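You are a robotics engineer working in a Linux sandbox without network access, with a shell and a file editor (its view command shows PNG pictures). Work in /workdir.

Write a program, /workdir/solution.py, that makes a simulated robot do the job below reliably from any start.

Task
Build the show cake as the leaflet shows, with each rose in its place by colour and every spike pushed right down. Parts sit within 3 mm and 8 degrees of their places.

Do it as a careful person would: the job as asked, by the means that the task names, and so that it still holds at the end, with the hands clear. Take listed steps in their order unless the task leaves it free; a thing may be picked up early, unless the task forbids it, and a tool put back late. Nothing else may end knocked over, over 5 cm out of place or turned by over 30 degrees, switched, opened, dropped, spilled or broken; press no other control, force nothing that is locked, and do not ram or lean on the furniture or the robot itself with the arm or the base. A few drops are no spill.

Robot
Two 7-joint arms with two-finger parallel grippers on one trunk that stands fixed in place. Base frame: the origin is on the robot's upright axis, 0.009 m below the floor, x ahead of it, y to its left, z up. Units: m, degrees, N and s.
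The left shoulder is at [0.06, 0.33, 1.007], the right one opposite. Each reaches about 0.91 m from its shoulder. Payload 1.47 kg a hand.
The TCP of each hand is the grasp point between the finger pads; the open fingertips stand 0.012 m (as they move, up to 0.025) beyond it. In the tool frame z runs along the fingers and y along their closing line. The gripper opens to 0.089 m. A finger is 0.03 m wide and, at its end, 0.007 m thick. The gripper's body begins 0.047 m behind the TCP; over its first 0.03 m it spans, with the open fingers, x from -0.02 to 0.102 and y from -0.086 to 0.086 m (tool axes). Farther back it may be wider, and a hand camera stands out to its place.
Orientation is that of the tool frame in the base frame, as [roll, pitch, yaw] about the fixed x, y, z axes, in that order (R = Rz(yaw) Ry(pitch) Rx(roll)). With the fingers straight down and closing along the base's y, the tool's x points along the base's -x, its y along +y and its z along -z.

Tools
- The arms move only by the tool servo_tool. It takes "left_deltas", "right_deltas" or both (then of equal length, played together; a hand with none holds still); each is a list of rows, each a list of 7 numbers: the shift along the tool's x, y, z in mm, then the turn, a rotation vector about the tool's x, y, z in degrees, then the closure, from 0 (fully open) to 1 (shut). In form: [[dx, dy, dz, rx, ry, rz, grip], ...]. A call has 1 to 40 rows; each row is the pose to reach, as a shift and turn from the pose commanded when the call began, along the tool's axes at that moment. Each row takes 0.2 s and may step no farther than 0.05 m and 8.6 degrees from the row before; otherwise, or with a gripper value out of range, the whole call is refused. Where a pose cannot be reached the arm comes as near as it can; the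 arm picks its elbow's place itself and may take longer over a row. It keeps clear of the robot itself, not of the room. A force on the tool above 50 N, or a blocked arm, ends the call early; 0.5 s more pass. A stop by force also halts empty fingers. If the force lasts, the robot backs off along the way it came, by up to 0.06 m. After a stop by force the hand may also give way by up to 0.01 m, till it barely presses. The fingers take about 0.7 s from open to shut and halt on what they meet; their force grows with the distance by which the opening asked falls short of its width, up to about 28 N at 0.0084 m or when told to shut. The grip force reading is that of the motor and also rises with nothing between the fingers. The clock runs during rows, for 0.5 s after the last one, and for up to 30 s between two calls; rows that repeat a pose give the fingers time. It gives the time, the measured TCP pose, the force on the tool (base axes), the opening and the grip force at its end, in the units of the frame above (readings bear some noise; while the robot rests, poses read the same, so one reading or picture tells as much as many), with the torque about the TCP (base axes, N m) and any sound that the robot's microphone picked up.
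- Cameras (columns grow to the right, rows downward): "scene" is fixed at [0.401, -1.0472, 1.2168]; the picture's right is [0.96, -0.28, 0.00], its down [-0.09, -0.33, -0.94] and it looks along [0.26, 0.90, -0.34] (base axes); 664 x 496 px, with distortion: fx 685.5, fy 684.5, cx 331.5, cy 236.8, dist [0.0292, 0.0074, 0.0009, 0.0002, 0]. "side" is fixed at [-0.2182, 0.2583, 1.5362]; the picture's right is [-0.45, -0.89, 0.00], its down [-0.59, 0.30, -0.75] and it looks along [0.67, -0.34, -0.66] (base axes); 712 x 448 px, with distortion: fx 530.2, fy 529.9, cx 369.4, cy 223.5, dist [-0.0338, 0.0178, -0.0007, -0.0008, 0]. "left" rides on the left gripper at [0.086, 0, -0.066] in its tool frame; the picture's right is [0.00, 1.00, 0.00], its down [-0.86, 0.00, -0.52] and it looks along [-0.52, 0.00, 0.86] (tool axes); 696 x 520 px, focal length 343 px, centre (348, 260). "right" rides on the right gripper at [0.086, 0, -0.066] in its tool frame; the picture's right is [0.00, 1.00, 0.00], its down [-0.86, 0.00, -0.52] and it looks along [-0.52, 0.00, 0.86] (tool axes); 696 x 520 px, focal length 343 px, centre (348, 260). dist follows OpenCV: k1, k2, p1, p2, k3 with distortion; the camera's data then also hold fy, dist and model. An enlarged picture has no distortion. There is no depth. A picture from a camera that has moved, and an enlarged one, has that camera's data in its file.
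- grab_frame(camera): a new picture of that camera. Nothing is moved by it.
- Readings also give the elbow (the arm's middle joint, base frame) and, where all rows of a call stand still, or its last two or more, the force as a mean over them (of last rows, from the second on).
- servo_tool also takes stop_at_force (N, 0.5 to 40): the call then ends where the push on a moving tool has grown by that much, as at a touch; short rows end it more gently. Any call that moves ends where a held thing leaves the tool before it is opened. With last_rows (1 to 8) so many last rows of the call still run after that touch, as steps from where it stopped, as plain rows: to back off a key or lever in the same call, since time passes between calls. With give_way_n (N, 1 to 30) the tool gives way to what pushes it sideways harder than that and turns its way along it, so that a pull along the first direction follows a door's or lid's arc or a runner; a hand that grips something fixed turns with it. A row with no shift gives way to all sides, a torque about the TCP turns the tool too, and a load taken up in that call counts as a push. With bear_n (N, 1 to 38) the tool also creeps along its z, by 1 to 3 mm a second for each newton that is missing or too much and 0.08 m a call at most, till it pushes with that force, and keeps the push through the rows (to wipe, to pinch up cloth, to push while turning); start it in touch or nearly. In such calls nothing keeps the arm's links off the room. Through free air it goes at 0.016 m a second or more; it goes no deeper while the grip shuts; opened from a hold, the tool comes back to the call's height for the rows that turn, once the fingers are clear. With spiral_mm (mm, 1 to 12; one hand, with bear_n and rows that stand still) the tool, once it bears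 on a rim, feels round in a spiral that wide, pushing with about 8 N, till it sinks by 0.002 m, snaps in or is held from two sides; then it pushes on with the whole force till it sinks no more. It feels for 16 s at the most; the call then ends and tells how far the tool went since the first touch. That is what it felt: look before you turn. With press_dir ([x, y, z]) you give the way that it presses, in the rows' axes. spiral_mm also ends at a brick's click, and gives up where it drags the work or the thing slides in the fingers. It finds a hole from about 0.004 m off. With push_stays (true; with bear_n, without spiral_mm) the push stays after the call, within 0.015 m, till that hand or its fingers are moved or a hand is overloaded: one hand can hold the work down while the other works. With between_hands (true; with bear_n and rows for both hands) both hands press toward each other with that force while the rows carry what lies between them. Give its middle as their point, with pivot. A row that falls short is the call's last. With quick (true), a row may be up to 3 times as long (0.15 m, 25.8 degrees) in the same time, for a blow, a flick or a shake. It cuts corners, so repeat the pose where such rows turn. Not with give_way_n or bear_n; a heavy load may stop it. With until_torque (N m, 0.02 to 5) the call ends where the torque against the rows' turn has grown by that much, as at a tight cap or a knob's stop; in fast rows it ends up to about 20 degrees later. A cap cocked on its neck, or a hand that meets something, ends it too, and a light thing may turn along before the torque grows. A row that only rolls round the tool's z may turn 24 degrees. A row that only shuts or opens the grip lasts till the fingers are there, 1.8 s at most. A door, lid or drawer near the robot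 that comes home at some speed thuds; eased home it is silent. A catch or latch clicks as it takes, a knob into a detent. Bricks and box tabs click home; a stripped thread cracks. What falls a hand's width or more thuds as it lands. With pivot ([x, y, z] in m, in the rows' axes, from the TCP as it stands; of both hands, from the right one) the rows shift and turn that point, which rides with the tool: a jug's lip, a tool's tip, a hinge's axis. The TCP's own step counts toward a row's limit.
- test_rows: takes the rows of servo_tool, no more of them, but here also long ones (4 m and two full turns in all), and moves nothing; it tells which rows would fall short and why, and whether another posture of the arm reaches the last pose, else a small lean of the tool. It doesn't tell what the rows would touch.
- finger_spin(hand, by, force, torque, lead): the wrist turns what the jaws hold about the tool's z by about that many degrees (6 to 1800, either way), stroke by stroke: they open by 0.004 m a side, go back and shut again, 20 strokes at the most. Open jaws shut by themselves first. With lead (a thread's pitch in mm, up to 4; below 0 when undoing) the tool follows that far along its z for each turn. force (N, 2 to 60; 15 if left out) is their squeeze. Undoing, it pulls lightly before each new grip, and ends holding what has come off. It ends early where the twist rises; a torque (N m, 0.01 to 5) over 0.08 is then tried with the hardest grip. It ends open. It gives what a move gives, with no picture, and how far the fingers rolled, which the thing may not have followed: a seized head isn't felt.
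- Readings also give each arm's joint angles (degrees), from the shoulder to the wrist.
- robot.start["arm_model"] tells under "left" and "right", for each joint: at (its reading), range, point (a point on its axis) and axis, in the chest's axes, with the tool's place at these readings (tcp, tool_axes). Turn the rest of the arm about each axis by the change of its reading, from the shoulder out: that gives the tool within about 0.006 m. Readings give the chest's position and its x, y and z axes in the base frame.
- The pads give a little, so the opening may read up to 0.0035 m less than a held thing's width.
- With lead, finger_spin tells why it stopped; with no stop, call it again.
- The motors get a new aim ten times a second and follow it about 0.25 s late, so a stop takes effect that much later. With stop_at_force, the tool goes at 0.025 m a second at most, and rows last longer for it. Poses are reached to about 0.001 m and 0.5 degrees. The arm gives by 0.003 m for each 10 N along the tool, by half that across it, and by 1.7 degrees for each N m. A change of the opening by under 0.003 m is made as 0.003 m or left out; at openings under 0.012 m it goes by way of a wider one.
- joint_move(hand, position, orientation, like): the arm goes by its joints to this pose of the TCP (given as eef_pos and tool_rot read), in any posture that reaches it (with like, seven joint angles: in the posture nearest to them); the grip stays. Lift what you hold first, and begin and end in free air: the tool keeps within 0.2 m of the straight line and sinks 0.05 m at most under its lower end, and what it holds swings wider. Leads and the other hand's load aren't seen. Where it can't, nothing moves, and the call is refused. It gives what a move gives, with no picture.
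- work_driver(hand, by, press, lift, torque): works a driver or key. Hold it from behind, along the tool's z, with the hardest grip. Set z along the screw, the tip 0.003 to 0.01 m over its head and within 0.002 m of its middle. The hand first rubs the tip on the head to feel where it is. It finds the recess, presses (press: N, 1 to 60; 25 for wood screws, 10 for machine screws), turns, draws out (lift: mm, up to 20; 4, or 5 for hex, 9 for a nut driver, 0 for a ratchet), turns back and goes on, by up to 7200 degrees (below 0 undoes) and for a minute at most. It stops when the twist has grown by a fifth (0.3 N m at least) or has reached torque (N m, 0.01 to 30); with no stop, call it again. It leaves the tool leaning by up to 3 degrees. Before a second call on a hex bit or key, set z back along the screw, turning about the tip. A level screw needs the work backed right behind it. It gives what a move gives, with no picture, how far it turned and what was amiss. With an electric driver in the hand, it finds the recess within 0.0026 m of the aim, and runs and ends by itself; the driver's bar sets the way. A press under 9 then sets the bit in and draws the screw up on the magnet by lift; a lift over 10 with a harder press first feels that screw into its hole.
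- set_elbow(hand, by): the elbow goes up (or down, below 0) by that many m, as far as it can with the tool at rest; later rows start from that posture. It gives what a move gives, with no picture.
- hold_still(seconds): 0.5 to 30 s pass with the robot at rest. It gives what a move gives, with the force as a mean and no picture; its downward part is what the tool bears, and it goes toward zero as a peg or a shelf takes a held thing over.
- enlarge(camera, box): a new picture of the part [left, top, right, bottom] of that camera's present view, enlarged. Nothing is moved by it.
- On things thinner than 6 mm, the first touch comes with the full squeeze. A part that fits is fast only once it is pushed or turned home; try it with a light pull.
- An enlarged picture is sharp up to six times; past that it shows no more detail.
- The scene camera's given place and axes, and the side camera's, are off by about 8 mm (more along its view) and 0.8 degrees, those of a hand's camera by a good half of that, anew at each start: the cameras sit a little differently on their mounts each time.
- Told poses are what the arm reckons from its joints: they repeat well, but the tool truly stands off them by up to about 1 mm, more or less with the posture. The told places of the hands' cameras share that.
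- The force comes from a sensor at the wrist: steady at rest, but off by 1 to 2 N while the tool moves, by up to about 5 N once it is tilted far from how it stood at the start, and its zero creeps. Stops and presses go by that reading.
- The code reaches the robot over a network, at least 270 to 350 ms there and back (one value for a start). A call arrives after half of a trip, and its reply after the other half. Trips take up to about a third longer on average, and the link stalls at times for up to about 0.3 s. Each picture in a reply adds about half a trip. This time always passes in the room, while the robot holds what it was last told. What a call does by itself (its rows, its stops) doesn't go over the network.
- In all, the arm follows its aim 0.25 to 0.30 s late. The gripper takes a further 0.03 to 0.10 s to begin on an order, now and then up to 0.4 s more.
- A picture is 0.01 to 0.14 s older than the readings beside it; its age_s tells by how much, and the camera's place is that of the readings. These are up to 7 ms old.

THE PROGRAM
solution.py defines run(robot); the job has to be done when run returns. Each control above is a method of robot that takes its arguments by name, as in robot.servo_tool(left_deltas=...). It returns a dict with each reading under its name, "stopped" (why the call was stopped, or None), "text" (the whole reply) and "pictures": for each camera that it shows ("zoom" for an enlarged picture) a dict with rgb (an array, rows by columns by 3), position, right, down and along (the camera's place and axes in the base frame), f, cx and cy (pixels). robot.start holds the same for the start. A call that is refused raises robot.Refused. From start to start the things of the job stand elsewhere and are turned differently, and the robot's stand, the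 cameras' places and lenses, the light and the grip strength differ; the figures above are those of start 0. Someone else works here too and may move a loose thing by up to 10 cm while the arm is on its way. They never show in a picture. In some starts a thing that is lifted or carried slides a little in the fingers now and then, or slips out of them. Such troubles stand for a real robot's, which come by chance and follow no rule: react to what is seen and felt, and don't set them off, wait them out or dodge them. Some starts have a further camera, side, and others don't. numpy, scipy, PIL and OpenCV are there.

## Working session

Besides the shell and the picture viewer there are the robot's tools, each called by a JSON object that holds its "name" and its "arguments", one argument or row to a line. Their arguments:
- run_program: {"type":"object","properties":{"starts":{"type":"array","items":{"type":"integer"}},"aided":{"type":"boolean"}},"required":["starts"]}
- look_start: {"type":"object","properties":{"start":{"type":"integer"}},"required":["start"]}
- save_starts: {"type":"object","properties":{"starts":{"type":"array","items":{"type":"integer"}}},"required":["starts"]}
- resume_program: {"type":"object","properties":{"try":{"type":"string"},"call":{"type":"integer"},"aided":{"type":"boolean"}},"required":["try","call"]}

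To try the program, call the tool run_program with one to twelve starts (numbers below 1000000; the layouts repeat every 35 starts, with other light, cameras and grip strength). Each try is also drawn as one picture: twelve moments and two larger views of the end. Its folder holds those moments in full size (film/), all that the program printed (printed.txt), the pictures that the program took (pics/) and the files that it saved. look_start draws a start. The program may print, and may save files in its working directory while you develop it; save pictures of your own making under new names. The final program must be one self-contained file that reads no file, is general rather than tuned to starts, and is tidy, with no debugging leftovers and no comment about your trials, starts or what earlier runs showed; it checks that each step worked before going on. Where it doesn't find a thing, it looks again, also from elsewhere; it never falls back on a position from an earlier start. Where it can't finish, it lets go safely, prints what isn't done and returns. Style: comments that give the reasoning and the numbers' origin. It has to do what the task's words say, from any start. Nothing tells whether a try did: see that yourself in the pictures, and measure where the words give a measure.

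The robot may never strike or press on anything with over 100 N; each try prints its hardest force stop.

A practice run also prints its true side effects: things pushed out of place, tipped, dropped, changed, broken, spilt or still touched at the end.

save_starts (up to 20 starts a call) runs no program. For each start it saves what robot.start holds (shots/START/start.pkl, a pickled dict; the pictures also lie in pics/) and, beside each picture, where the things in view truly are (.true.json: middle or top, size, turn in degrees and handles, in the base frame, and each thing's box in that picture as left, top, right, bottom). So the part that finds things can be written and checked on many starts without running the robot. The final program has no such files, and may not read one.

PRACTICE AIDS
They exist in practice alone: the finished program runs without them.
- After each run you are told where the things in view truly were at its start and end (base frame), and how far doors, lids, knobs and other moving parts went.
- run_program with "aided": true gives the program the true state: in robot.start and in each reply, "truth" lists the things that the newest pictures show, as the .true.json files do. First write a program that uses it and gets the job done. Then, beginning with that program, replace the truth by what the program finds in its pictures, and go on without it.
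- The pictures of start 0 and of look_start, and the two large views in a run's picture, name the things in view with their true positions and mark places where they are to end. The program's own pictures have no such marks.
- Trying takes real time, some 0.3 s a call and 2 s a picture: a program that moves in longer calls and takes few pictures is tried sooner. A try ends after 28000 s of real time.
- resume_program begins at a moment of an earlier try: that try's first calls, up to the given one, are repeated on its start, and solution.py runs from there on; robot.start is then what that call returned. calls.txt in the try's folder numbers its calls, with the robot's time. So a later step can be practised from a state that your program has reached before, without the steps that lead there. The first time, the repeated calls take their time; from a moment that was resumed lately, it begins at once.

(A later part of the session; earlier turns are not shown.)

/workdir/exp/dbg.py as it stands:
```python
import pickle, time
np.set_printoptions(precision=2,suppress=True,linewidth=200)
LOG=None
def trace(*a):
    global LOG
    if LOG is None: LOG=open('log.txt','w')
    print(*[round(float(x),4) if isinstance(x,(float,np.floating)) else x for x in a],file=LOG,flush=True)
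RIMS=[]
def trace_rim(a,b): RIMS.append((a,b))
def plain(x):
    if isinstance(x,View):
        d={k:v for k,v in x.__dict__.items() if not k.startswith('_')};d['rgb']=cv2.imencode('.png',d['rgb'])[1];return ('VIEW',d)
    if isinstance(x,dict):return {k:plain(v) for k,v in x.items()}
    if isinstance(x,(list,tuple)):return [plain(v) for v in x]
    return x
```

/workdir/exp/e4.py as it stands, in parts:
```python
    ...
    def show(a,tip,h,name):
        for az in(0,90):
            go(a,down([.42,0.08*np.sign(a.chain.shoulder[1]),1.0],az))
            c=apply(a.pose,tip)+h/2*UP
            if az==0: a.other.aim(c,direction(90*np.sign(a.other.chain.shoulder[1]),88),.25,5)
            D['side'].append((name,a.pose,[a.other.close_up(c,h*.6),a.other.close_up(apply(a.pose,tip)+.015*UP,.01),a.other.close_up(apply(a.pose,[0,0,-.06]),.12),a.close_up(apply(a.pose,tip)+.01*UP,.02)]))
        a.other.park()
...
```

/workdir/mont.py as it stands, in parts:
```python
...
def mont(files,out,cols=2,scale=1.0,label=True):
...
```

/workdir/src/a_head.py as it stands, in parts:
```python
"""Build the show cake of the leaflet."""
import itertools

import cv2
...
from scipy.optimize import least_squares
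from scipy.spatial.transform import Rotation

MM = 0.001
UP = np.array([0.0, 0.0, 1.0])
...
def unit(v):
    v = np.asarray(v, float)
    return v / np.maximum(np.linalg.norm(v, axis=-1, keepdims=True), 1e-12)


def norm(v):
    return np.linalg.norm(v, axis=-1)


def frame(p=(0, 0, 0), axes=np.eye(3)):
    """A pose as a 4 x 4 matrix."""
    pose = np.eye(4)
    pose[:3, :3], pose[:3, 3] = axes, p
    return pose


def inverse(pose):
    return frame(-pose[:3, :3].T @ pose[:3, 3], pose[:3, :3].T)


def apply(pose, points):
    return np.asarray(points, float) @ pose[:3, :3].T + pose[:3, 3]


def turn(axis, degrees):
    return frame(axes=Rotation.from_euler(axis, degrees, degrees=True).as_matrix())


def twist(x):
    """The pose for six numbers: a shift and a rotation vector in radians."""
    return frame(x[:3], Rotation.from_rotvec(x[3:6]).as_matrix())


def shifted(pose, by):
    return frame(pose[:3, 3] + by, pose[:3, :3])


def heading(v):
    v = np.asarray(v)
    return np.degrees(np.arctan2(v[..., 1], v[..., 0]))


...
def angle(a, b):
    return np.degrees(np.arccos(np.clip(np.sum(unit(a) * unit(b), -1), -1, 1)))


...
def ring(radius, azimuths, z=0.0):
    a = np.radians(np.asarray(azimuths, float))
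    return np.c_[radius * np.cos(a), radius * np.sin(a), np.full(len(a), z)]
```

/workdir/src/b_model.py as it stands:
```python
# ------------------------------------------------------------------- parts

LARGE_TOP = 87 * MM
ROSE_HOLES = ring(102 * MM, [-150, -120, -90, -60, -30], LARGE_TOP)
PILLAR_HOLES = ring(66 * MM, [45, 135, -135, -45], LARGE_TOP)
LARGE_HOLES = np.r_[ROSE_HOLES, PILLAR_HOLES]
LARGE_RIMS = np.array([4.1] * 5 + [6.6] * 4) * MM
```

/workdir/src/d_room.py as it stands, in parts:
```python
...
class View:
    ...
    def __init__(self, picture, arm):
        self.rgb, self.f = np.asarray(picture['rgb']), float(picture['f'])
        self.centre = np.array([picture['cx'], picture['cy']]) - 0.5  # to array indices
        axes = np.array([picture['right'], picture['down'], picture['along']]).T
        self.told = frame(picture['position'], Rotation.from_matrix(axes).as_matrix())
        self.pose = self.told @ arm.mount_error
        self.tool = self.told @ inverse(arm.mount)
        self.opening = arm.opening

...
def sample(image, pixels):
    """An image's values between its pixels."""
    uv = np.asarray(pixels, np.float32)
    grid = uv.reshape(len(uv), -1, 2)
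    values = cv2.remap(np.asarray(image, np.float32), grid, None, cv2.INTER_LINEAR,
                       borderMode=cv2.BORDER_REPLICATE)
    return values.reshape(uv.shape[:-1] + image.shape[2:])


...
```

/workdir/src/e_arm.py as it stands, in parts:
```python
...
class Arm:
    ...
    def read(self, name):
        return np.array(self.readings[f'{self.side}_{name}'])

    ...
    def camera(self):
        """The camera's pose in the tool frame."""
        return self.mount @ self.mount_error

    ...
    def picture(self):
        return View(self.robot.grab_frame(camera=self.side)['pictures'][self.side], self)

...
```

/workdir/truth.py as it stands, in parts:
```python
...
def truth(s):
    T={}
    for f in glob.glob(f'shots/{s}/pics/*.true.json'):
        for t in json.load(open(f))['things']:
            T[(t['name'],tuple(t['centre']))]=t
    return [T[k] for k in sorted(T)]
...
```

```bash
cd /workdir && mkdir -p old && cp -r src old/src1 && git init -q . 2>/dev/null; printf 'runs\nshots\nv\npics\nstart0\nold\n__pycache__\n' > .gitignore
mv src/c_kin.py src/b_kin.py; rm src/b_model.py src/d_room.py
python3 - <<'E'
s=open('src/a_head.py').read()
s=s.replace("import itertools\n","import functools\nimport itertools\n").replace("from scipy.spatial.transform","from scipy.spatial import ConvexHull\nfrom scipy.spatial.transform")
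s=s.replace('''    """A pose as a 4 x 4 matrix."""
    pose = np.eye(4)
    pose[:3, :3], pose[:3, 3] = axes, p
    return pose''','''    """A pose as a 4 x 4 matrix, or a stack of them."""
    pose = np.zeros(np.broadcast_shapes(np.shape(p)[:-1], np.shape(axes)[:-2]) + (4, 4))
    pose[..., :3, :3], pose[..., :3, 3], pose[..., 3, 3] = axes, p, 1
    return pose''')
s=s.replace('''    return frame(axes=Rotation.from_euler(axis, degrees, degrees=True).as_matrix())''','''    return twist(np.radians(degrees)[..., None] * np.eye(6)[3 + 'xyz'.index(axis)])''')
s=s.replace("frame(x[:3], Rotation.from_rotvec(x[3:6]).as_matrix())","frame(x[..., :3], Rotation.from_rotvec(x[..., 3:]).as_matrix())")
s=s.replace("frame(pose[:3, 3] + by, pose[:3, :3])","frame(pose[..., :3, 3] + by, pose[..., :3, :3])")
s=s.replace('''    return np.linalg.norm(v, axis=-1)
''','''    return np.sqrt(np.einsum('...i,...i', v, v))
''').replace("np.maximum(np.linalg.norm(v, axis=-1, keepdims=True), 1e-12)","np.maximum(norm(v), 1e-12)[..., None]")
s=s.rstrip()+'''


def grid(*axes):
    return np.stack(np.meshgrid(*axes, indexing='ij'), -1).reshape(-1, len(axes))


def level(x):
    """The upright pose for x, y, z and a yaw."""
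    return frame(x[:3]) @ turn('z', x[3])


def unlevel(pose):
    return np.r_[pose[:3, 3], heading(pose[:3, 0])]


'''
open('src/a_head.py','w').write(s)
E
cat > src/c_solid.py <<'E'
# ------------------------------------------------------------------ solids
# An obstacle is anything that, called with points, gives their distances from it.

def rod(a, b, radius):
    def distance(p):
        t = np.clip((p - a) @ (b - a) / max((b - a) @ (b - a), 1e-12), 0, 1)
        return norm(p - a - t[..., None] * (b - a)) - radius
    return distance


def floor_at(height):
    return lambda p: p[..., 2] - height


def clearance(obstacles, centres, radii):
    """The least gap between the obstacles and each of n sets of balls."""
    return np.min([(obstacle(centres) - radii).min(-1) for obstacle in obstacles], 0)


def placed(poses, balls):
    """Balls (x, y, z, radius) carried to each of n poses, as clearance takes them."""
    poses = np.asarray(poses).reshape(-1, 4, 4)
    return balls[:, :3] @ poses[:, :3, :3].transpose(0, 2, 1) + poses[:, None, :3, 3], balls[:, 3]


class Piece:
    """A convex lump of one colour, given in mm. The true outline strays from it by rough."""

    def __init__(self, colour, corners, rough=0.0):
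        hull = ConvexHull(np.asarray(corners) * MM)
        planes = np.unique(hull.equations.round(7), axis=0)
        self.colour, self.rough, self.corners = colour, rough * MM, hull.points[hull.vertices]
        self.normals, self.offsets = planes[:, :3], planes[:, 3]
        self.half = np.ptp(self.corners, axis=0) / 2
        self.middle = self.corners.min(0) + self.half
        self.radius = norm(self.corners - self.middle).max()

    def distance(self, points):
        return (points @ self.normals.T + self.offsets).max(-1)

    def exits(self, points, rays, margin):
        """How far on from each point its line leaves the piece; -inf where it misses it."""
        exits = np.full(len(points), -np.inf)
        to_middle = self.middle - points
        near = norm(to_middle) ** 2 - np.sum(to_middle * rays, 1) ** 2 < (self.radius + margin) ** 2
        if near.any():
            slopes = rays[near] @ self.normals.T + 1e-12
            t = (margin - points[near] @ self.normals.T - self.offsets) / slopes
            enter, leave = np.where(slopes < 0, t, -9).max(1), np.where(slopes > 0, t, 9).min(1)
            exits[near] = np.where(enter < leave, leave, -np.inf)
        return exits


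class Lathe(Piece):
    """A round piece, from (radius, height) pairs."""

    def __init__(self, colour, profile, rough=0.0, at=(0, 0, 0)):
        azimuths = np.arange(0, 360, 20 if max(profile)[0] < 20 else 7.5)
        super().__init__(colour, np.concatenate([ring(r, azimuths, z) for r, z in profile]) + at, rough)

    def distance(self, points):
        p = points - self.middle
        out, up = norm(p[:, :2]) - self.half[0], np.abs(p[:, 2]) - self.half[2]
        return np.where((out > 0) & (up > 0), np.hypot(out, up), np.maximum(out, up))


class Shape:
    """Pieces that make one rigid body."""

    def __init__(self, pieces):
        self.pieces = pieces
        self.corners = np.concatenate([piece.corners for piece in pieces])
        self.middle = (self.corners.min(0) + self.corners.max(0)) / 2
        self.radius = norm(self.corners - self.middle).max()


class Thing:
    """A shape at a pose, enlarged by a factor. It serves as an obstacle too."""

    def __init__(self, shape, pose, size=1.0):
        self.shape, self.pose, self.size = shape, pose, size

    def at(self, points):
        return apply(self.pose, self.size * np.asarray(points))

    def local(self, points):
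        return (points - self.pose[:3, 3]) @ self.pose[:3, :3] / self.size

    def posed(self, pose):
        return Thing(self.shape, pose, self.size)

    @property
    def middle(self):
        return self.at(self.shape.middle)

    @property
    def tilt(self):
        return angle(self.pose[:3, 2], UP)

    @property
    def foot(self):
        return self.at(self.shape.corners)[:, 2].min()

    def __call__(self, points):
        distances = norm(points - self.middle) - self.size * self.shape.radius
        near = distances < 0.1
        if near.any():
            local = self.local(points[near])
            distances[near] = self.size * np.min([p.distance(local) for p in self.shape.pieces], 0)
        return distances

    def crossed(self, points, eye, margin=0.0):
        """Each piece, with how far toward eye the line of sight from each point leaves it."""
        local = self.local(points)
        rays = unit(self.local(eye) - local)
        if norm(np.cross(self.shape.middle - local, rays)).min(initial=9) < self.shape.radius + margin:
            for piece in self.shape.pieces:
                yield piece, piece.exits(local, rays, margin)


# ----------------------------------------------------------------- gripper

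FULL_OPENING = 0.089
PAD_HALF_WIDTH = 0.015
PALM = -0.047


def fingertip(opening):
    """How far the tips stand beyond the TCP: they swing on links of 55 mm."""
    return np.sqrt(0.055 ** 2 - (0.0355 - (FULL_OPENING - opening) / 2) ** 2) - 0.030


def finger_balls(opening):
    """Both fingers as balls: a plate 7 mm thick, backed by a rib up to 13 mm, then the links."""
    tip, y = fingertip(opening) / MM, opening / 2 / MM
    balls = [(x, y + 3.5, tip - 3.5, 3.5) for x in np.linspace(-11.5, 11.5, 6)]
    balls += [(x, y + 3.5, tip - z, 3.5) for x in (-11.5, 11.5) for z in range(8, 39, 5)]
    balls += [(x, y + 6.5, tip - z, 6.5) for x in (-3.5, 3.5) for z in (13, 19, 26, 33, 40)]
    balls += [(x, y + 9, tip - 48, 10) for x in (-5, 5)]
    balls += [(0, y + 9 + k * (30 - y) / 3, tip - 48 - 11 * k, 15) for k in (1, 2)]
    balls += [(0, y + 28, tip - 66, 12), (0, 0.6 * y + 44, tip - 82, 16), (0, 0.3 * y + 44, tip - 100, 16)]
    balls = np.array(balls) * MM
    return np.r_[balls, balls * [1, -1, 1, 1]]


# Housing, plug, camera with its stalk and flange, as the cameras show them (mm, tool axes).
BODY_BALLS = MM * np.array(
    [(x, y, -61, 15) for x in (-12, 12) for y in (-38, -19, 0, 19, 38)]
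    + [(0, y, -82, 33) for y in (-26, 0, 26)] + [(0, y, -112, 40) for y in (-18, 18)]
    + [(-46, 0, z, 22) for z in (-95, -120)] + [(90, 0, -73, 26)]
    + [(x, 0, z, 13) for x, z in ((74, -87), (61, -97), (48, -107))]
    + [(0, 0, -z, 55) for z in (150, 185, 220, 255)])


def hand_balls(opening):
    return np.r_[finger_balls(opening), BODY_BALLS]


@functools.lru_cache(None)
def hand_shape(opening_mm):
    """The hand as blocks, to tell what it hides."""
    tip, y = fingertip(opening_mm * MM) / MM, opening_mm / 2
    blocks = [grid((-half, half), (side * y, side * (y + thick)), (tip - top, tip - end))
              for side in (-1, 1) for half, thick, end, top in
              ((15, 7, 0, 40), (9, 13, 8, 40), (13, 20, 38, 60), (15, 45, 55, 85))]
    blocks += [grid((-25, 25), (-52, 52), (-70, -47)), grid((-40, 40), (-56, 56), (-260, -70))]
    return Shape([Piece(None, corners) for corners in blocks])


# ------------------------------------------------------------------- parts
# All sizes were measured in the hand cameras' pictures. One factor, found anew at
# each start, enlarges them all. A part's origin is the tip of its spike or its foot.

class Kind(Shape):
    """A sort of thing on the table."""

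    def __init__(self, name, pieces, core, blur, spot, period=0, rests=(), spike=0, grips=()):
        super().__init__(pieces)
        self.name = name
        self.core = pieces[core]  # the piece that is looked for first,
        self.blur = blur * MM  # in pictures blurred by this much,
        self.spot = spot * MM  # as a spot narrower than this
        self.period = period  # the turn after which it looks the same; 0 if it is round
        self.rests = rests  # the tilts at which it comes to rest; none if it only stands
        self.spike = spike * MM  # how deep it goes into its place
        self.grips = np.array(grips) * MM  # the heights at which it can be held


def gold_rims(places, radius):
    return [Lathe('rim', [(radius, -0.1), (radius, 0.1)], at=place / MM) for place in places]


def rose(colour):
    bloom = [(10.5, 21.5), (13, 27), (14.3, 33), (12, 38), (6, 40.5)]
    return Kind(f'{colour} rose', [
        Lathe('green', [(1, 0), (2.5, 3), (2.5, 20)]), Lathe('green', [(8, 19.8), (11, 21.5)], 1.5),
        Lathe('gold' if colour == 'yellow' else 'rosy', bloom, 1.5)],
        core=2, blur=4, spot=42, rests=(0, 61.5, 90, 138, 180), spike=20, grips=[30])


def heart_half(side):
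    edge = [(0, 38), (2, 38), (19.3, 55), (22.7, 60), (24, 66), (23, 71), (19.5, 75), (16, 77.3),
            (11, 78), (5, 75.5), (0, 69)]
    return Piece('gold', [(side * x, y, z) for x, z in edge for y in (-2, 2)])


LARGE_TOP, SMALL_TOP, POST_TOP, PILLAR_CAP = 87 * MM, 67 * MM, 92 * MM, 87 * MM
ROSE_HOLES = ring(102 * MM, [-150, -120, -90, -60, -30], LARGE_TOP)
PILLAR_HOLES = ring(66 * MM, [45, 135, -135, -45], LARGE_TOP)
CANDLE_HOLES = ring(35 * MM, [0, 90, 180, -90], SMALL_TOP)
LARGE_RIMS = gold_rims(ROSE_HOLES, 4.1) + gold_rims(PILLAR_HOLES, 6.6)

PINK_ROSE, RED_ROSE, YELLOW_ROSE = rose('pink'), rose('red'), rose('yellow')
PILLAR = Kind('pillar', [Lathe('white', profile) for profile in (
    [(2, 0), (5, 6), (5, 26)], [(11, 26), (11, 29), (8, 33)], [(8, 33), (7.3, 79)],
    [(7.3, 79), (10, 83), (10, 87)], [(4, 87), (4, 91), (1.3, 96)])],
    core=2, blur=4, spot=32, rests=(0, 90), spike=26, grips=[80, 62])
CANDLE = Kind('candle', [
    Lathe('white', [(1.2, 0), (2.5, 3), (2.5, 15.5)]), Lathe('white', [(6, 15.5), (7, 24)]),
    Lathe('orange', [(4, 24), (4, 72.5), (1.5, 76)], 0.5), Lathe(None, [(0.6, 76), (0.6, 80)])],
    core=2, blur=3, spot=16, rests=(0, 93), spike=15.5, grips=[60, 48, 67])
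HEART = Kind('heart', [
    heart_half(-1), heart_half(1), Lathe('gold', [(1, 0), (2.5, 3), (2.5, 22)]),
    Lathe('gold', [(7, 22), (7, 31), (2, 38)])],
    core=0, blur=3, spot=55, period=180, rests=(0, 96), spike=22, grips=[60, 27])
SMALL_TIER = Kind('small tier', [
    Lathe('gold', [(9, 67), (9, 92)]), Lathe('white', [(76.5, 0), (76.5, 5)], 1.5),
    Lathe('icing', [(49, 5), (49, 64), (46, 66.8)], 1.5)] + gold_rims(CANDLE_HOLES, 4.1),
    core=0, blur=4, spot=32, period=90, rests=(0,), spike=9, grips=[81])
LARGE_TIER = Kind('large tier', [
    Lathe('icing', [(125, 8), (125, 83), (121, 86.8)], 2), Lathe('gold', [(142, 0), (142, 8)], 2),
    Lathe(None, [(131, 8), (131, 14)])] + LARGE_RIMS, core=0, blur=12, spot=330, period=360)
BLOCK = Kind('block', [Piece('dark', grid((-100, 100), (-75, 75), (0, 33)), 1.5)],
             core=0, blur=10, spot=220, period=180)
RACK = Kind('rack', [Piece('dark', grid((-125, 125), (-22, 22), (0, 33)), 1.5)],
            core=0, blur=8, spot=90, period=180)


E
cat > src/d_view.py <<'E'
# ---------------------------------------------------------------- pictures

class View:
    """A picture of a hand camera. It follows later corrections of that camera."""

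    def __init__(self, picture, arm, lens):
        self.arm, self.lens = arm, lens
        self.rgb, self.f = np.asarray(picture['rgb']), float(picture['f'])
        self.extent = np.array(self.rgb.shape[1::-1])
        self.centre = np.array([picture['cx'], picture['cy']]) - 0.5  # to array indices
        self.told = camera_pose(picture)
        self.shift = np.zeros(3)
        self.hands = [arm.hand(), arm.other.hand()]

    @property
    def pose(self):
        return shifted(self.told @ self.arm.mount_error, self.shift)

    @property
    def eye(self):
        return self.pose[:3, 3]

    def project(self, points):
        pose = self.pose
        p = (np.asarray(points) - pose[:3, 3]) @ pose[:3, :3]
        return self.f * p[..., :2] / np.maximum(p[..., 2:], MM) + self.centre

    def rays(self, pixels):
        xy = (np.asarray(pixels, float) - self.centre) / self.f
        return unit(xy @ self.pose[:3, :2].T + self.pose[:3, 2])

    def at_height(self, pixels, z):
        rays = self.rays(pixels)
        return self.eye + rays * (z - self.eye[2]) / np.minimum(rays[..., 2:], -1e-3)

    def pixels_per_metre(self, point):
        pose = self.pose
        return self.f / max((point - pose[:3, 3]) @ pose[:3, 2], 0.03)

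    def shows(self, points, border=3):
        uv = self.project(points)
        return np.all((uv > border) & (uv < self.extent - 1 - border), -1)

    def mask(self, things):
        """Which pixels the things cover."""
        mask = np.zeros(self.rgb.shape[:2], np.uint8)
        for thing in things:
            for piece in thing.shape.pieces:
                corners = thing.at(piece.corners)
                corners = corners[(corners - self.eye) @ self.pose[:3, 2] > 5 * MM]
                if len(corners):
                    cv2.fillConvexPoly(mask, cv2.convexHull(self.project(corners).astype(np.int32)), 1)
        return cv2.dilate(mask, np.ones((7, 7), np.uint8)) > 0


def camera_pose(picture):
    axes = np.array([picture['right'], picture['down'], picture['along']]).T
    return frame(picture['position'], Rotation.from_matrix(axes).as_matrix())


def sample(image, pixels, border=cv2.BORDER_REPLICATE):
    """An image's values between its pixels."""
    uv = np.asarray(pixels, np.float32).reshape(-1, 2)
    rows = np.resize(uv, (len(uv) // 512 + 1, 512, 2))  # OpenCV takes no very long rows
    values = cv2.remap(np.asarray(image, np.float32), rows, None, cv2.INTER_LINEAR, borderMode=border)
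    return values.reshape(-1, *image.shape[2:])[:len(uv)].reshape(np.shape(pixels)[:-1] + image.shape[2:])


def log_colour(rgb):
    """In logarithms, light and shade shift all three colours alike. The 8 tames dark grain."""
    return np.log(np.asarray(rgb, np.float32) + 8)


# How much a pixel is of each colour, from its log colour less the icing's. Only steps
# across an outline count; each is scaled so that a step of 1 is a plain edge.
COLOURS = {
    'rosy': lambda r, g, b: (r + b - 2 * g) / 0.3,
    'gold': lambda r, g, b: (g - b) / 0.25,
    'orange': lambda r, g, b: (2 * r - g - b) / 0.35,
    'green': lambda r, g, b: np.minimum(g - r, g - b) / 0.16,
    'icing': lambda r, g, b: np.minimum(b - r, 0) / 0.12,
    'white': lambda r, g, b: (0.15 * np.minimum(b + 0.7, 0) - np.hypot(r - g - 0.11, b - g + 0.11)) / 0.05,
    'rim': lambda r, g, b: -np.maximum(b, -1.6) / 0.3,
    'dark': lambda r, g, b: np.minimum(-g, 8 * (r - g)) / 0.2,
}


@functools.lru_cache(32)
def sharp_shade(view, colour):
    logs = log_colour(cv2.GaussianBlur(view.rgb, (0, 0), 0.6)) - view.arm.icing[view.lens]
    return COLOURS[colour](*np.moveaxis(logs, 2, 0)).astype(np.float32)


@functools.lru_cache(96)
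def shade(view, colour, half_octaves):
    """The picture in one of those colours, blurred by that many half octaves over a pixel."""
    sharp, blur = sharp_shade(view, colour), 2 ** (half_octaves / 2)
    if blur < 5:
        return cv2.GaussianBlur(sharp, (0, 0), blur)
    for _ in range(3):  # three box filters are as good as a Gaussian one, and quicker
        sharp = cv2.blur(sharp, (2 * int(blur) + 1,) * 2)
    return sharp


def hidden(points, eye, things, margin=MM):
    covered = np.zeros(len(points), bool)
    for thing in things:
        for _, exits in thing.crossed(points, eye, margin):
            covered |= (exits > 2.5 * MM + 2 * margin) & (exits < norm(eye - points))
    return covered


def piece_outline(view, corners, scale):
    """Points at even steps round a convex piece, their outward normals, and the step in mm."""
    uv = view.project(corners)
    loop = cv2.convexHull(uv.astype(np.float32), returnPoints=False)[:, 0]
    loop = np.r_[loop, loop[0]]
    sides = np.diff(uv[loop], axis=0)
    way = np.r_[0, np.cumsum(norm(sides) + 1e-9)] / scale / MM
    count = int(np.clip(way[-1] / 2, 16, 40))
    stops = np.interp((np.arange(count) + 0.5) * way[-1] / count, way, np.arange(len(way)))
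    i, t = stops.astype(int), stops[:, None] % 1
    return (corners[loop[i]] * (1 - t) + corners[loop[i + 1]] * t, unit(sides[i, ::-1] * [1, -1]),
            np.full(count, min(way[-1] / count, 4)))


class Outline:
    """Those stretches of some things' outlines that a picture should show."""

    def __init__(self, view, things, others, roughest=1.0):
        self.view, self.scale = view, view.pixels_per_metre(things[0].middle)
        pieces = [(thing, piece) for thing in things for piece in thing.shape.pieces
                  if piece.colour and piece.rough <= roughest]
        loops = [piece_outline(view, thing.at(piece.corners), self.scale) for thing, piece in pieces]
        points, normals, lengths = map(np.concatenate, zip(*loops))
        counts = [len(loop[0]) for loop in loops]
        colours = np.repeat([piece.colour for _, piece in pieces], counts)
        roughs = np.repeat([piece.rough for _, piece in pieces], counts)
        beside = points + 0.8 * MM * normals @ view.pose[:3, :2].T
        seen = view.shows(points) & ~hidden(points, view.eye, [*others, *view.hands])
        for thing in things:
            for piece, exits in thing.crossed(beside, view.eye):
                # No edge shows against a piece of the same colour, nor behind any piece.
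                seen &= np.where(colours == str(piece.colour), exits == -np.inf, exits < 2.5 * MM)
        self.points, self.length = points[seen], lengths[seen].sum()
        self.groups = []
        for colour, rough in sorted(set(zip(colours[seen], roughs[seen]))):
            own = seen & (colours == colour) & (roughs == rough)
            self.groups.append((colour, rough, points[own], normals[own], lengths[own]))

    def support(self, moves, blur):
        """For each rigid move, along how many mm of the outline the picture has the right edge."""
        total = np.zeros(len(moves))
        for colour, rough, points, normals, lengths in self.groups:
            reach = max(max(blur, rough) * self.scale, 1.4)
            image = shade(self.view, colour, round(2 * np.log2(0.7 * reach)))
            uv = self.view.project(points @ moves[:, :3, :3].transpose(0, 2, 1) + moves[:, None, :3, 3])
            total += np.tanh(sample(image, uv - reach * normals) - sample(image, uv + reach * normals)) @ lengths
        return total


STILL = np.eye(4)[None]


def agreement(things, views, others, blur=MM, roughest=1.0):
    """Which share of the things' outlines the pictures bear out, and how many mm that is."""
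    outlines = [Outline(view, things, others, roughest) for view in views]
    support = sum(outline.support(STILL, blur)[0] for outline in outlines)
    return support / (sum(outline.length for outline in outlines) + 5), support


def best_move(things, views, others, about, doubt, blur, roughest=1.0):
    """The rigid move that lays the things' outlines on the pictures' edges.

    doubt tells how far they may be off: three shifts and three turns (degrees) in the
    frame about. Random tries gather round their best, in ever sharper pictures.
    """
    doubt, back = np.r_[doubt[:3], np.radians(doubt[3:])] + 1e-9, inverse(about)
    finest = max(1.4 / max(view.pixels_per_metre(about[:3, 3]) for view in views), 0.3 * MM)
    dice, x = np.random.default_rng(0), np.zeros(6)
    for blur in np.geomspace(max(blur, finest), finest, 2 + int(np.log2(max(blur / finest, 1)))):
        move = about @ twist(x) @ back
        moved = [thing.posed(move @ thing.pose) for thing in things]
        outlines = [Outline(view, moved, others, roughest) for view in views]
        points = apply(back, np.concatenate([outline.points for outline in outlines]))
        if len(points) < 5:
            break
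        squares = np.mean(points ** 2, 0)
        spread = np.diag(np.minimum(1.3 * blur / np.r_[1, 1, 1, np.sqrt(squares.sum() - squares)], doubt))
        for _ in range(5):
            tries = x + dice.normal(size=(160, len(spread))) @ spread
            moves = about @ twist(tries) @ back @ inverse(move)
            scores = sum(o.support(moves, blur) for o in outlines) - 0.5 * norm(tries / doubt) ** 2
            best = tries[np.argsort(-scores)[:20]]
            x, spread = best.mean(0), (best - x) / np.sqrt(len(best))
    return about @ twist(x) @ back


def refined(thing, views, others, blur, shift=10 * MM, lean=8):
    """The thing at the nearby pose that fits the pictures best."""
    kind, loose = thing.shape, bool(thing.shape.rests)
    doubt = [shift, shift, shift * loose, lean * loose, lean * loose, 15 * bool(kind.period)]
    about = thing.pose @ frame(thing.size * kind.core.middle * UP)
    return thing.posed(best_move([thing], views, others, about, doubt, blur) @ thing.pose)


def spots(kind, views, known, low, high):
    """Places in a box where several pictures show a spot of the kind's colour, likeliest first."""
    pitch = 1.3 * kind.blur
    cells = grid(*[np.arange(a, b + 1e-6, k * pitch) for a, b, k in zip(low, high, (1, 1, 2))])
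    votes = np.zeros(len(cells))
    for view in views:
        scale = view.f / max(view.eye[2] - low[2], 0.1)
        image = shade(view, kind.core.colour, round(2 * np.log2(0.5 * kind.blur * scale)))
        image = cv2.morphologyEx(image, cv2.MORPH_TOPHAT, np.ones((int(kind.spot * scale) | 1,) * 2))
        image = cv2.GaussianBlur(np.tanh(image / 1.5), (0, 0), kind.spot * scale / 12) - 0.3
        votes += sample(image * ~view.mask([*known, *view.hands]), view.project(cells), cv2.BORDER_CONSTANT)
    cells, votes = cells[votes > 0.4], votes[votes > 0.4]
    while len(cells):
        best = cells[np.argmax(votes)]
        yield best
        apart = norm((cells - best) * [1, 1, 0.4]) > max(0.6 * kind.spot, 0.02)
        cells, votes = cells[apart], votes[apart]


def searched(kind, size, place, views, others, table, tilts):
    """The thing of that kind that fits best with its core near place, tilted by one of tilts."""
    core, step = kind.core, np.degrees(2 * kind.blur / kind.radius)
    reach = np.minimum(core.half, 0.05) * [1, 1, bool(kind.rests)] + kind.blur
    shifts = grid(*[np.arange(-(r // kind.blur), r // kind.blur + 1) for r in reach - 1e-6]) * kind.blur
    views = [view for view in views if view.shows(place, 10)]
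    trials = []
    for tilt in tilts:
        count = int(360 * np.sin(np.radians(tilt)) / step) + 1
        spins = np.arange(0, kind.period or 1, 2 * step if tilt else step)
        for azimuth, spin in itertools.product(np.arange(count) * 360 / count, spins):
            pose = frame(place) @ turn('z', azimuth) @ turn('x', tilt) @ turn('z', spin)
            thing = Thing(kind, pose @ frame(-size * core.middle * UP), size)
            if not kind.rests:
                thing.pose[2, 3] = table
            moves = frame(size * shifts @ pose[:3, :3].T)
            moves = moves[thing.foot + moves[:, 2, 3] > table - kind.blur]
            if len(moves) and views:
                outlines = [Outline(view, [thing], others) for view in views]
                scores = sum(o.support(moves, kind.blur) - 0.3 * o.length for o in outlines)
                trials.append((scores.max(), thing.posed(moves[np.argmax(scores)] @ thing.pose)))
    trials.sort(key=lambda trial: -trial[0])
    return [thing for _, thing in trials]


E
cat > dev.py <<'E'
import glob,os,sys,json,types
for _f in sorted(glob.glob('/workdir/src/[a-z]_*.py')): exec(compile(open(_f).read(),_f,'exec'))
exec(open('/workdir/exp/dbg.py').read())
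from mont import mont
from truth import truth
def trace(*a): print(*[round(float(x),4) if isinstance(x,(float,np.floating)) else x for x in a])
class FakeArm:
    def __init__(s,err=None): s.mount_error=np.eye(4) if err is None else err; s.icing={'wide':np.array([5.05,5.1,5.15]),'zoom':np.array([5.05,5.1,5.15])}
KINDS={k.name:k for k in (PINK_ROSE,RED_ROSE,YELLOW_ROSE,PILLAR,CANDLE,HEART,SMALL_TIER,LARGE_TIER,BLOCK,RACK)}
def unplain(x):
    if isinstance(x,tuple) and x and x[0]=='VIEW':
        d=dict(x[1]);v=View.__new__(View);pose=d.pop('pose');v.__dict__.update(d);v.rgb=cv2.imdecode(v.rgb,1)
        v.extent=np.array(v.rgb.shape[1::-1]);v.shift=np.zeros(3);v.arm=FakeArm(inverse(v.told)@pose)
        if 'icing' in d: v.arm.icing=d['icing'];v.hands=[Thing(hand_shape(o),p) for o,p in d['hands']]
        else: v.lens='zoom' if 'side' not in d and v.f>500 else 'wide';v.hands=[Thing(hand_shape(round(v.opening/MM)),v.tool)]
        return v
    if isinstance(x,tuple) and x and x[0]=='THING': return Thing(KINDS[x[1]] if isinstance(x[1],str) else Shape([Piece(None,c/MM) for c in x[1]]),x[2],x[3])
    if isinstance(x,dict):return {k:unplain(v) for k,v in x.items()}
    if isinstance(x,list):return [unplain(v) for v in x]
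    return x
def data(d,f='data'):
    D=unplain(pickle.load(open(f'{d}/{f}.pkl','rb')))
    if isinstance(D,dict) and 'err' in D:
        ic=apply(D['pose'],ring(.04,range(0,360,20),.087*D['s']))
        for side in('left','right'):
            for lens,V in(('zoom',D['cal'][side]),('wide',[v for v in D['survey'] if v.side==side])):
                c=np.median(np.concatenate([log_colour(sample(v.rgb,v.project(ic)))[v.shows(ic)&~hidden(ic,v.eye,v.hands)] for v in V]),0)
                for v in V: v.lens=lens;v.arm.icing[lens]=c
    return D
def bgr(v): return np.ascontiguousarray(v.rgb[...,::-1])
def draw(v,things,others=(),scale=1,im=None,col=(0,255,0)):
    if im is None: im=cv2.resize(bgr(v),None,fx=scale,fy=scale,interpolation=cv2.INTER_CUBIC)
    for t in things:
        if not any(p.colour for p in t.shape.pieces):
            for p in t.shape.pieces: cv2.polylines(im,[cv2.convexHull(np.clip(v.project(t.at(p.corners))*scale,-9e3,9e3).astype(np.int32))],1,(255,0,0))
            continue
        o=Outline(v,[t],[x for x in others if x is not t])
        for p in (v.project(o.points)+.5)*scale-.5: cv2.circle(im,tuple((p*16).round().astype(int)),14,col,-1,cv2.LINE_AA,4)
    return im
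def true_things(n,s):
    out=[];T=truth(n%35);tb=[t for t in T if 'large' in t['name']][0]['foot_top_z'][0]
    for t in T:
        k=[k for nm,k in KINDS.items() if all(w in t['name'] for w in nm.split())][0]
        th=Thing(k,level([*t['centre'],t['yaw']])@frame(-s*k.middle),s);th.true=t;out.append(th)
    return out
E
sed -i '/^def level/,/^def misses_mm/{/^def misses_mm/!d}' src/f_holes.py
cat > /tmp/t.py <<'E'
from dev import *
ims=[]
for n in (2,13):
    D=data(f'runs/008_start{n}');s=D['s'];tb=D['pose'][2,3];V=D['survey']
    known=[Thing(LARGE_TIER,D['pose'],s)];TT=true_things(n,s)
    for kind,cnt in((BLOCK,2),(RACK,2),(SMALL_TIER,3),(PILLAR,6),(HEART,3),(CANDLE,6),(RED_ROSE,6),(YELLOW_ROSE,3)):
        t0=time.time();out=[];got=[]
        for p in itertools.islice(spots(kind,V,[k for k in known if k.shape not in(BLOCK,RACK) or kind is RACK],[.15,-.85,tb+.005],[.9,.62,tb+(.1 if kind.rests else .03)]),cnt):
            W=[v for v in V if v.shows(p,10)]
            c=searched(kind,s,p,W,known,tb,[0])
            if not c: out.append('none');continue
            th=refined(c[0],W,known,kind.blur);q,l=agreement([th],W,known)
            e=min([norm(th.middle-t.middle) for t in TT if t.shape.core.colour==kind.core.colour and t.shape.spike==kind.spike]+[.999])
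            out.append('%.2f/%d e%.0f'%(q,l,e/MM))
            if q>.45: got.append(th)
        known+=got
        print(n,kind.name,out,round(time.time()-t0,1))
    ims+=[draw(V[i],known,known,1.3) for i in(3,9)]
mont(ims,'v/a.png',2)
E
python3 -c "exec(open('/tmp/t.py').read())"
```

```text
2 block ['0.32/194 e999', '0.35/262 e999'] 0.6
2 rack ['0.27/173 e999', '0.26/209 e999'] 0.5
2 small tier ['none', '0.15/351 e665', 'none'] 1.0
2 pillar ['none', 'none', 'none', 'none', 'none', 'none'] 0.3
2 heart ['0.76/629 e1', '0.41/230 e824', '0.35/293 e741'] 1.5
2 candle ['0.82/505 e2', '0.84/370 e2', '0.84/549 e1', '0.30/254 e324', '0.24/213 e294', '0.20/177 e280'] 1.1
2 red rose ['0.47/350 e13', '0.53/265 e4', '0.55/276 e2', '0.30/173 e714', '0.32/106 e95', '0.71/272 e3'] 0.8
2 yellow rose ['0.73/361 e5', '0.21/97 e409', '0.28/115 e394'] 0.5
13 block ['0.26/168 e999', '0.27/179 e999'] 0.7
13 rack ['0.21/150 e999', '0.21/162 e999'] 0.5
13 small tier ['0.18/403 e223', '0.75/1112 e3', '0.16/307 e225'] 1.6
13 pillar ['none', 'none', 'none', 'none', 'none', 'none'] 0.3
13 heart ['0.68/548 e3', 'none', 'none'] 0.8
13 candle ['0.60/502 e3', '0.77/416 e5', '0.78/381 e4', '0.18/134 e213', '0.26/144 e158', '0.69/348 e4'] 1.4
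13 red rose ['0.46/327 e5', '0.52/331 e3', '0.56/294 e2', '0.23/136 e647', '0.52/207 e2', '0.52/271 e5'] 0.8
13 yellow rose ['none', 'none', '0.28/98 e191'] 0.4
```

View /workdir/v/a.png

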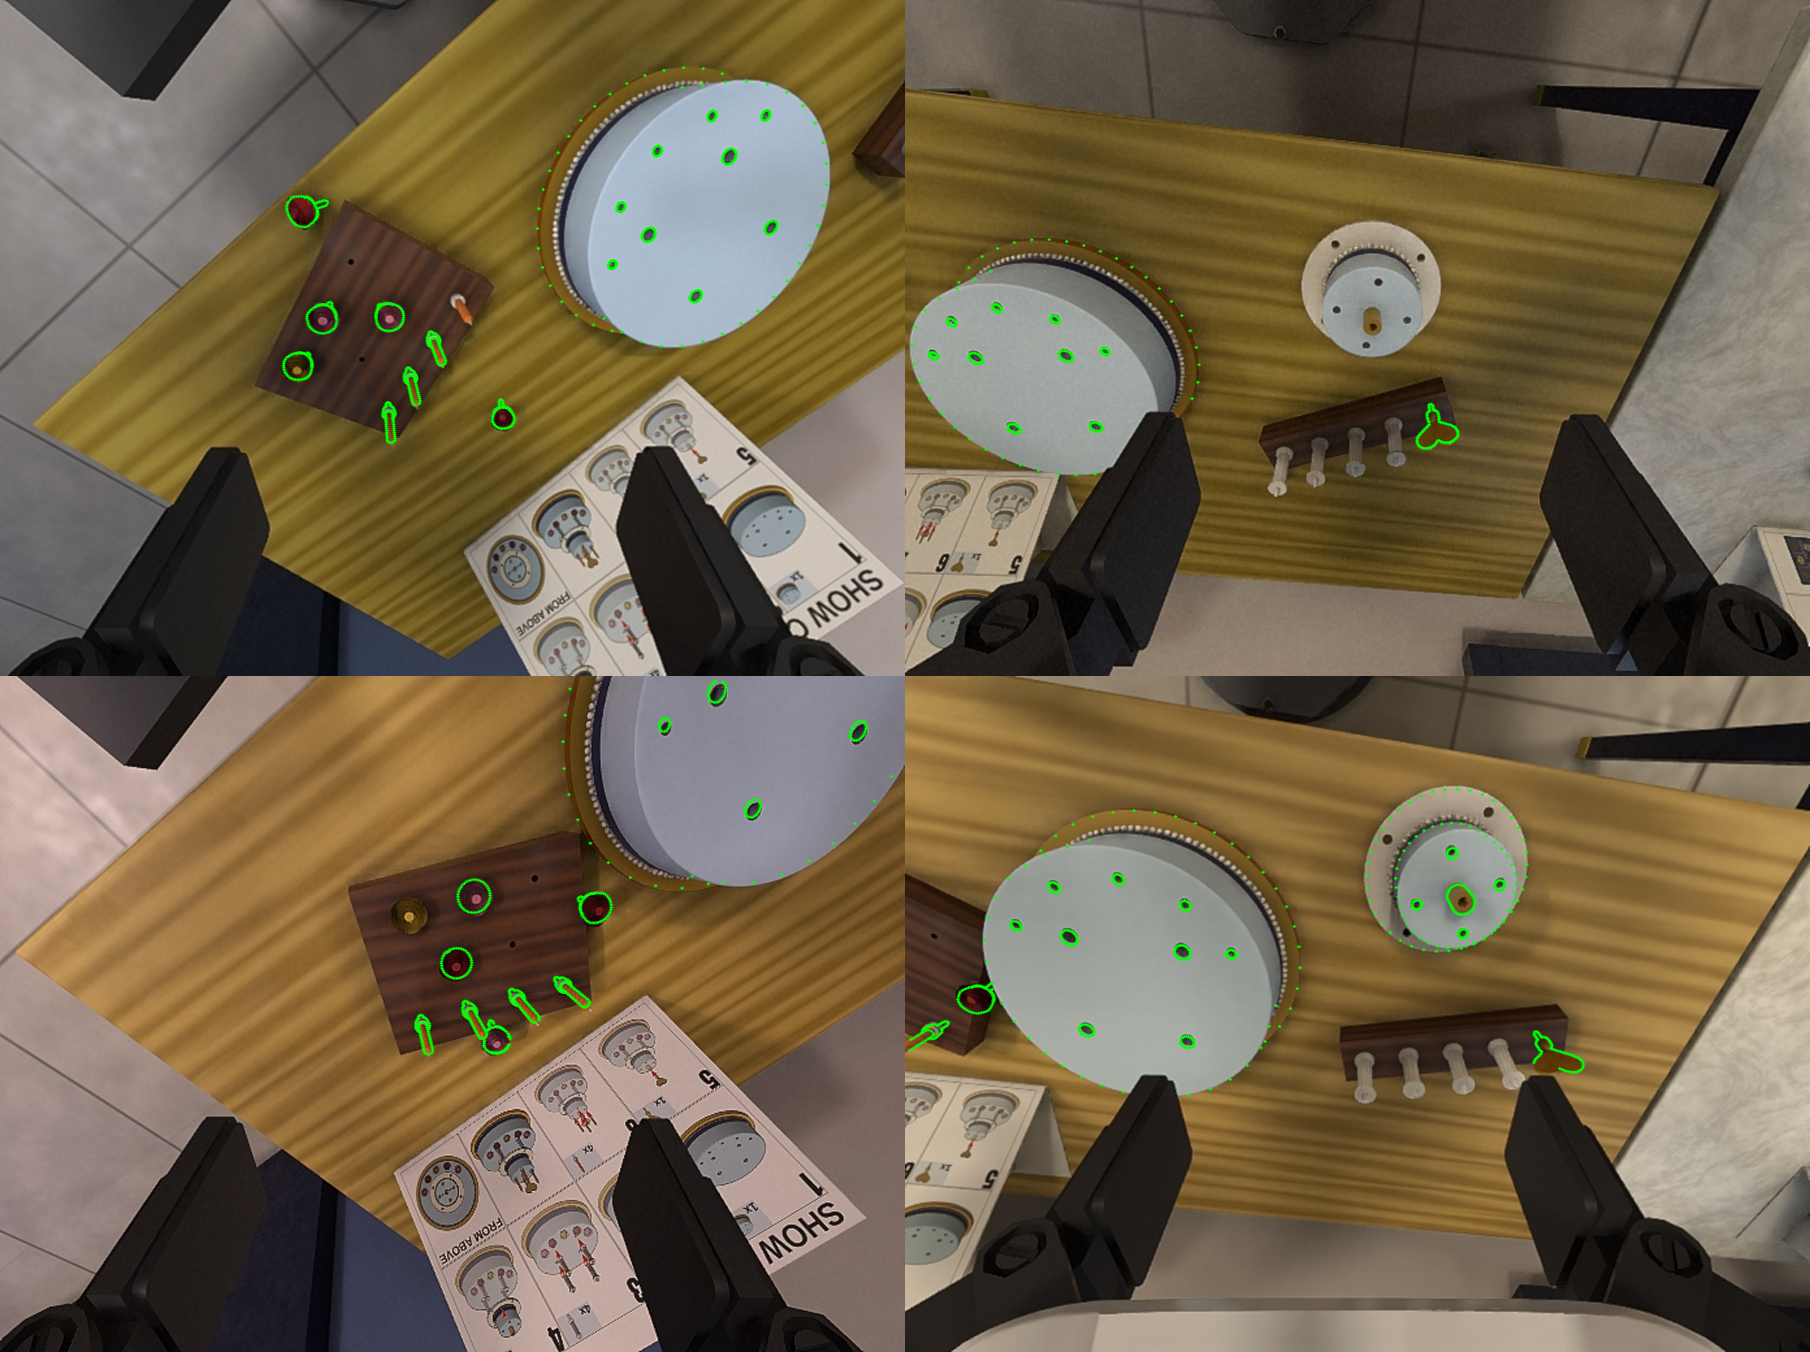

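```bash
cd /workdir && cat > /tmp/t.py <<'E'
from dev import *
import collections
P=collections.defaultdict(list)
def add(k,v,things,er=1):
    m=np.zeros(v.rgb.shape[:2],np.uint8)
    for t in things:
        if v.shows(t.middle,15) and not hidden(t.middle[None],v.eye,[*v.hands,LG],.01)[0]:
            cv2.fillConvexPoly(m,cv2.convexHull(v.project(t.at(t.shape.core.corners)).round().astype(np.int32)),1)
    m=cv2.erode(m,np.ones((2*er+1,)*2))>0
    if m.any(): P[k].append(((cv2.GaussianBlur(v.rgb,(0,0),.6)[m]+0.)*160/(np.exp(v.arm.icing[v.lens])-8)))
for n in (1,2,4,6,8,9,11,13,17,18,19):
    D=data(f'runs/008_start{n}');s=D['s'];tb=D['pose'][2,3];TT=true_things(n,s);LG=Thing(LARGE_TIER,D['pose'],s)
    cd=[t for t in TT if t.shape is CANDLE];m=np.mean([t.middle for t in cd],0)
    for v in D['survey']:
        for k,er in((YELLOW_ROSE,3),(RED_ROSE,3),(PINK_ROSE,3),(HEART,3),(SMALL_TIER,2),(CANDLE,2),(PILLAR,3)): add(k.name,v,[t for t in TT if t.shape is k],er)
        for nm,p in(('table',apply(D['pose'],ring(.165,np.arange(60,120)-heading(D['pose'][:3,0])))),('block',apply(frame([*m[:2],tb])@turn('z',cd[0].true['yaw']),[[x,-.09,.033] for x in np.linspace(-.07,.07,60)]))):
            ok=v.shows(p)&~hidden(p,v.eye,[*v.hands,*TT],.006)
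            if ok.any():P[nm].append(sample(cv2.GaussianBlur(v.rgb,(0,0),.6),v.project(p[ok]))*160/(np.exp(v.arm.icing[v.lens])-8))
im=np.full((600,1500,3),255,np.uint8)
cols={'table':(120,160,190),'block':(30,50,80),'yellow rose':(0,220,220),'red rose':(0,0,220),'pink rose':(200,100,255),'heart':(0,160,0),'small tier':(200,200,0),'candle':(0,120,255),'pillar':(255,0,0)}
for k in cols:
    X=np.concatenate(P[k]);X=X[np.random.permutation(len(X))[:2500]]
    print(k,np.percentile(X,[10,50,90],axis=0).round().astype(int).tolist())
    S=X.sum(1)+1;r,g,b=(X/S[:,None]).T
    for x,y,l in zip(r,b,np.log(S)):
        cv2.circle(im,(int((x-.28)*1200),int(590-y*1500)),1,cols[k],-1)
        cv2.circle(im,(int(780+(l-3)*200),int(590-y*1500)),1,cols[k],-1)
for i,k in enumerate(cols): cv2.putText(im,k,(620,20+18*i),0,.5,cols[k])
for x in np.arange(.3,.9,.1): cv2.putText(im,'|%.1f'%x,(int((x-.28)*1200),598),0,.4,(0,0,0))
for y in np.arange(.05,.4,.05): cv2.putText(im,'_%.2f'%y,(0,int(590-y*1500)),0,.4,(0,0,0))
cv2.imwrite('v/a.png',im)
E
python3 -c "exec(open('/tmp/t.py').read())"
```

```text
table [[96, 64, 31], [114, 81, 48], [137, 99, 65]]
block [[54, 34, 24], [75, 47, 33], [91, 61, 47]]
yellow rose [[41, 25, 2], [74, 49, 10], [164, 124, 47]]
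red rose [[27, 4, 3], [56, 13, 12], [115, 78, 45]]
pink rose [[38, 13, 17], [68, 31, 35], [145, 82, 86]]
heart [[84, 46, 5], [101, 58, 12], [126, 74, 23]]
small tier [[81, 52, 13], [116, 91, 45], [181, 135, 69]]
candle [[93, 46, 19], [133, 67, 29], [175, 92, 46]]
pillar [[120, 102, 89], [161, 138, 120], [195, 171, 152]]
```

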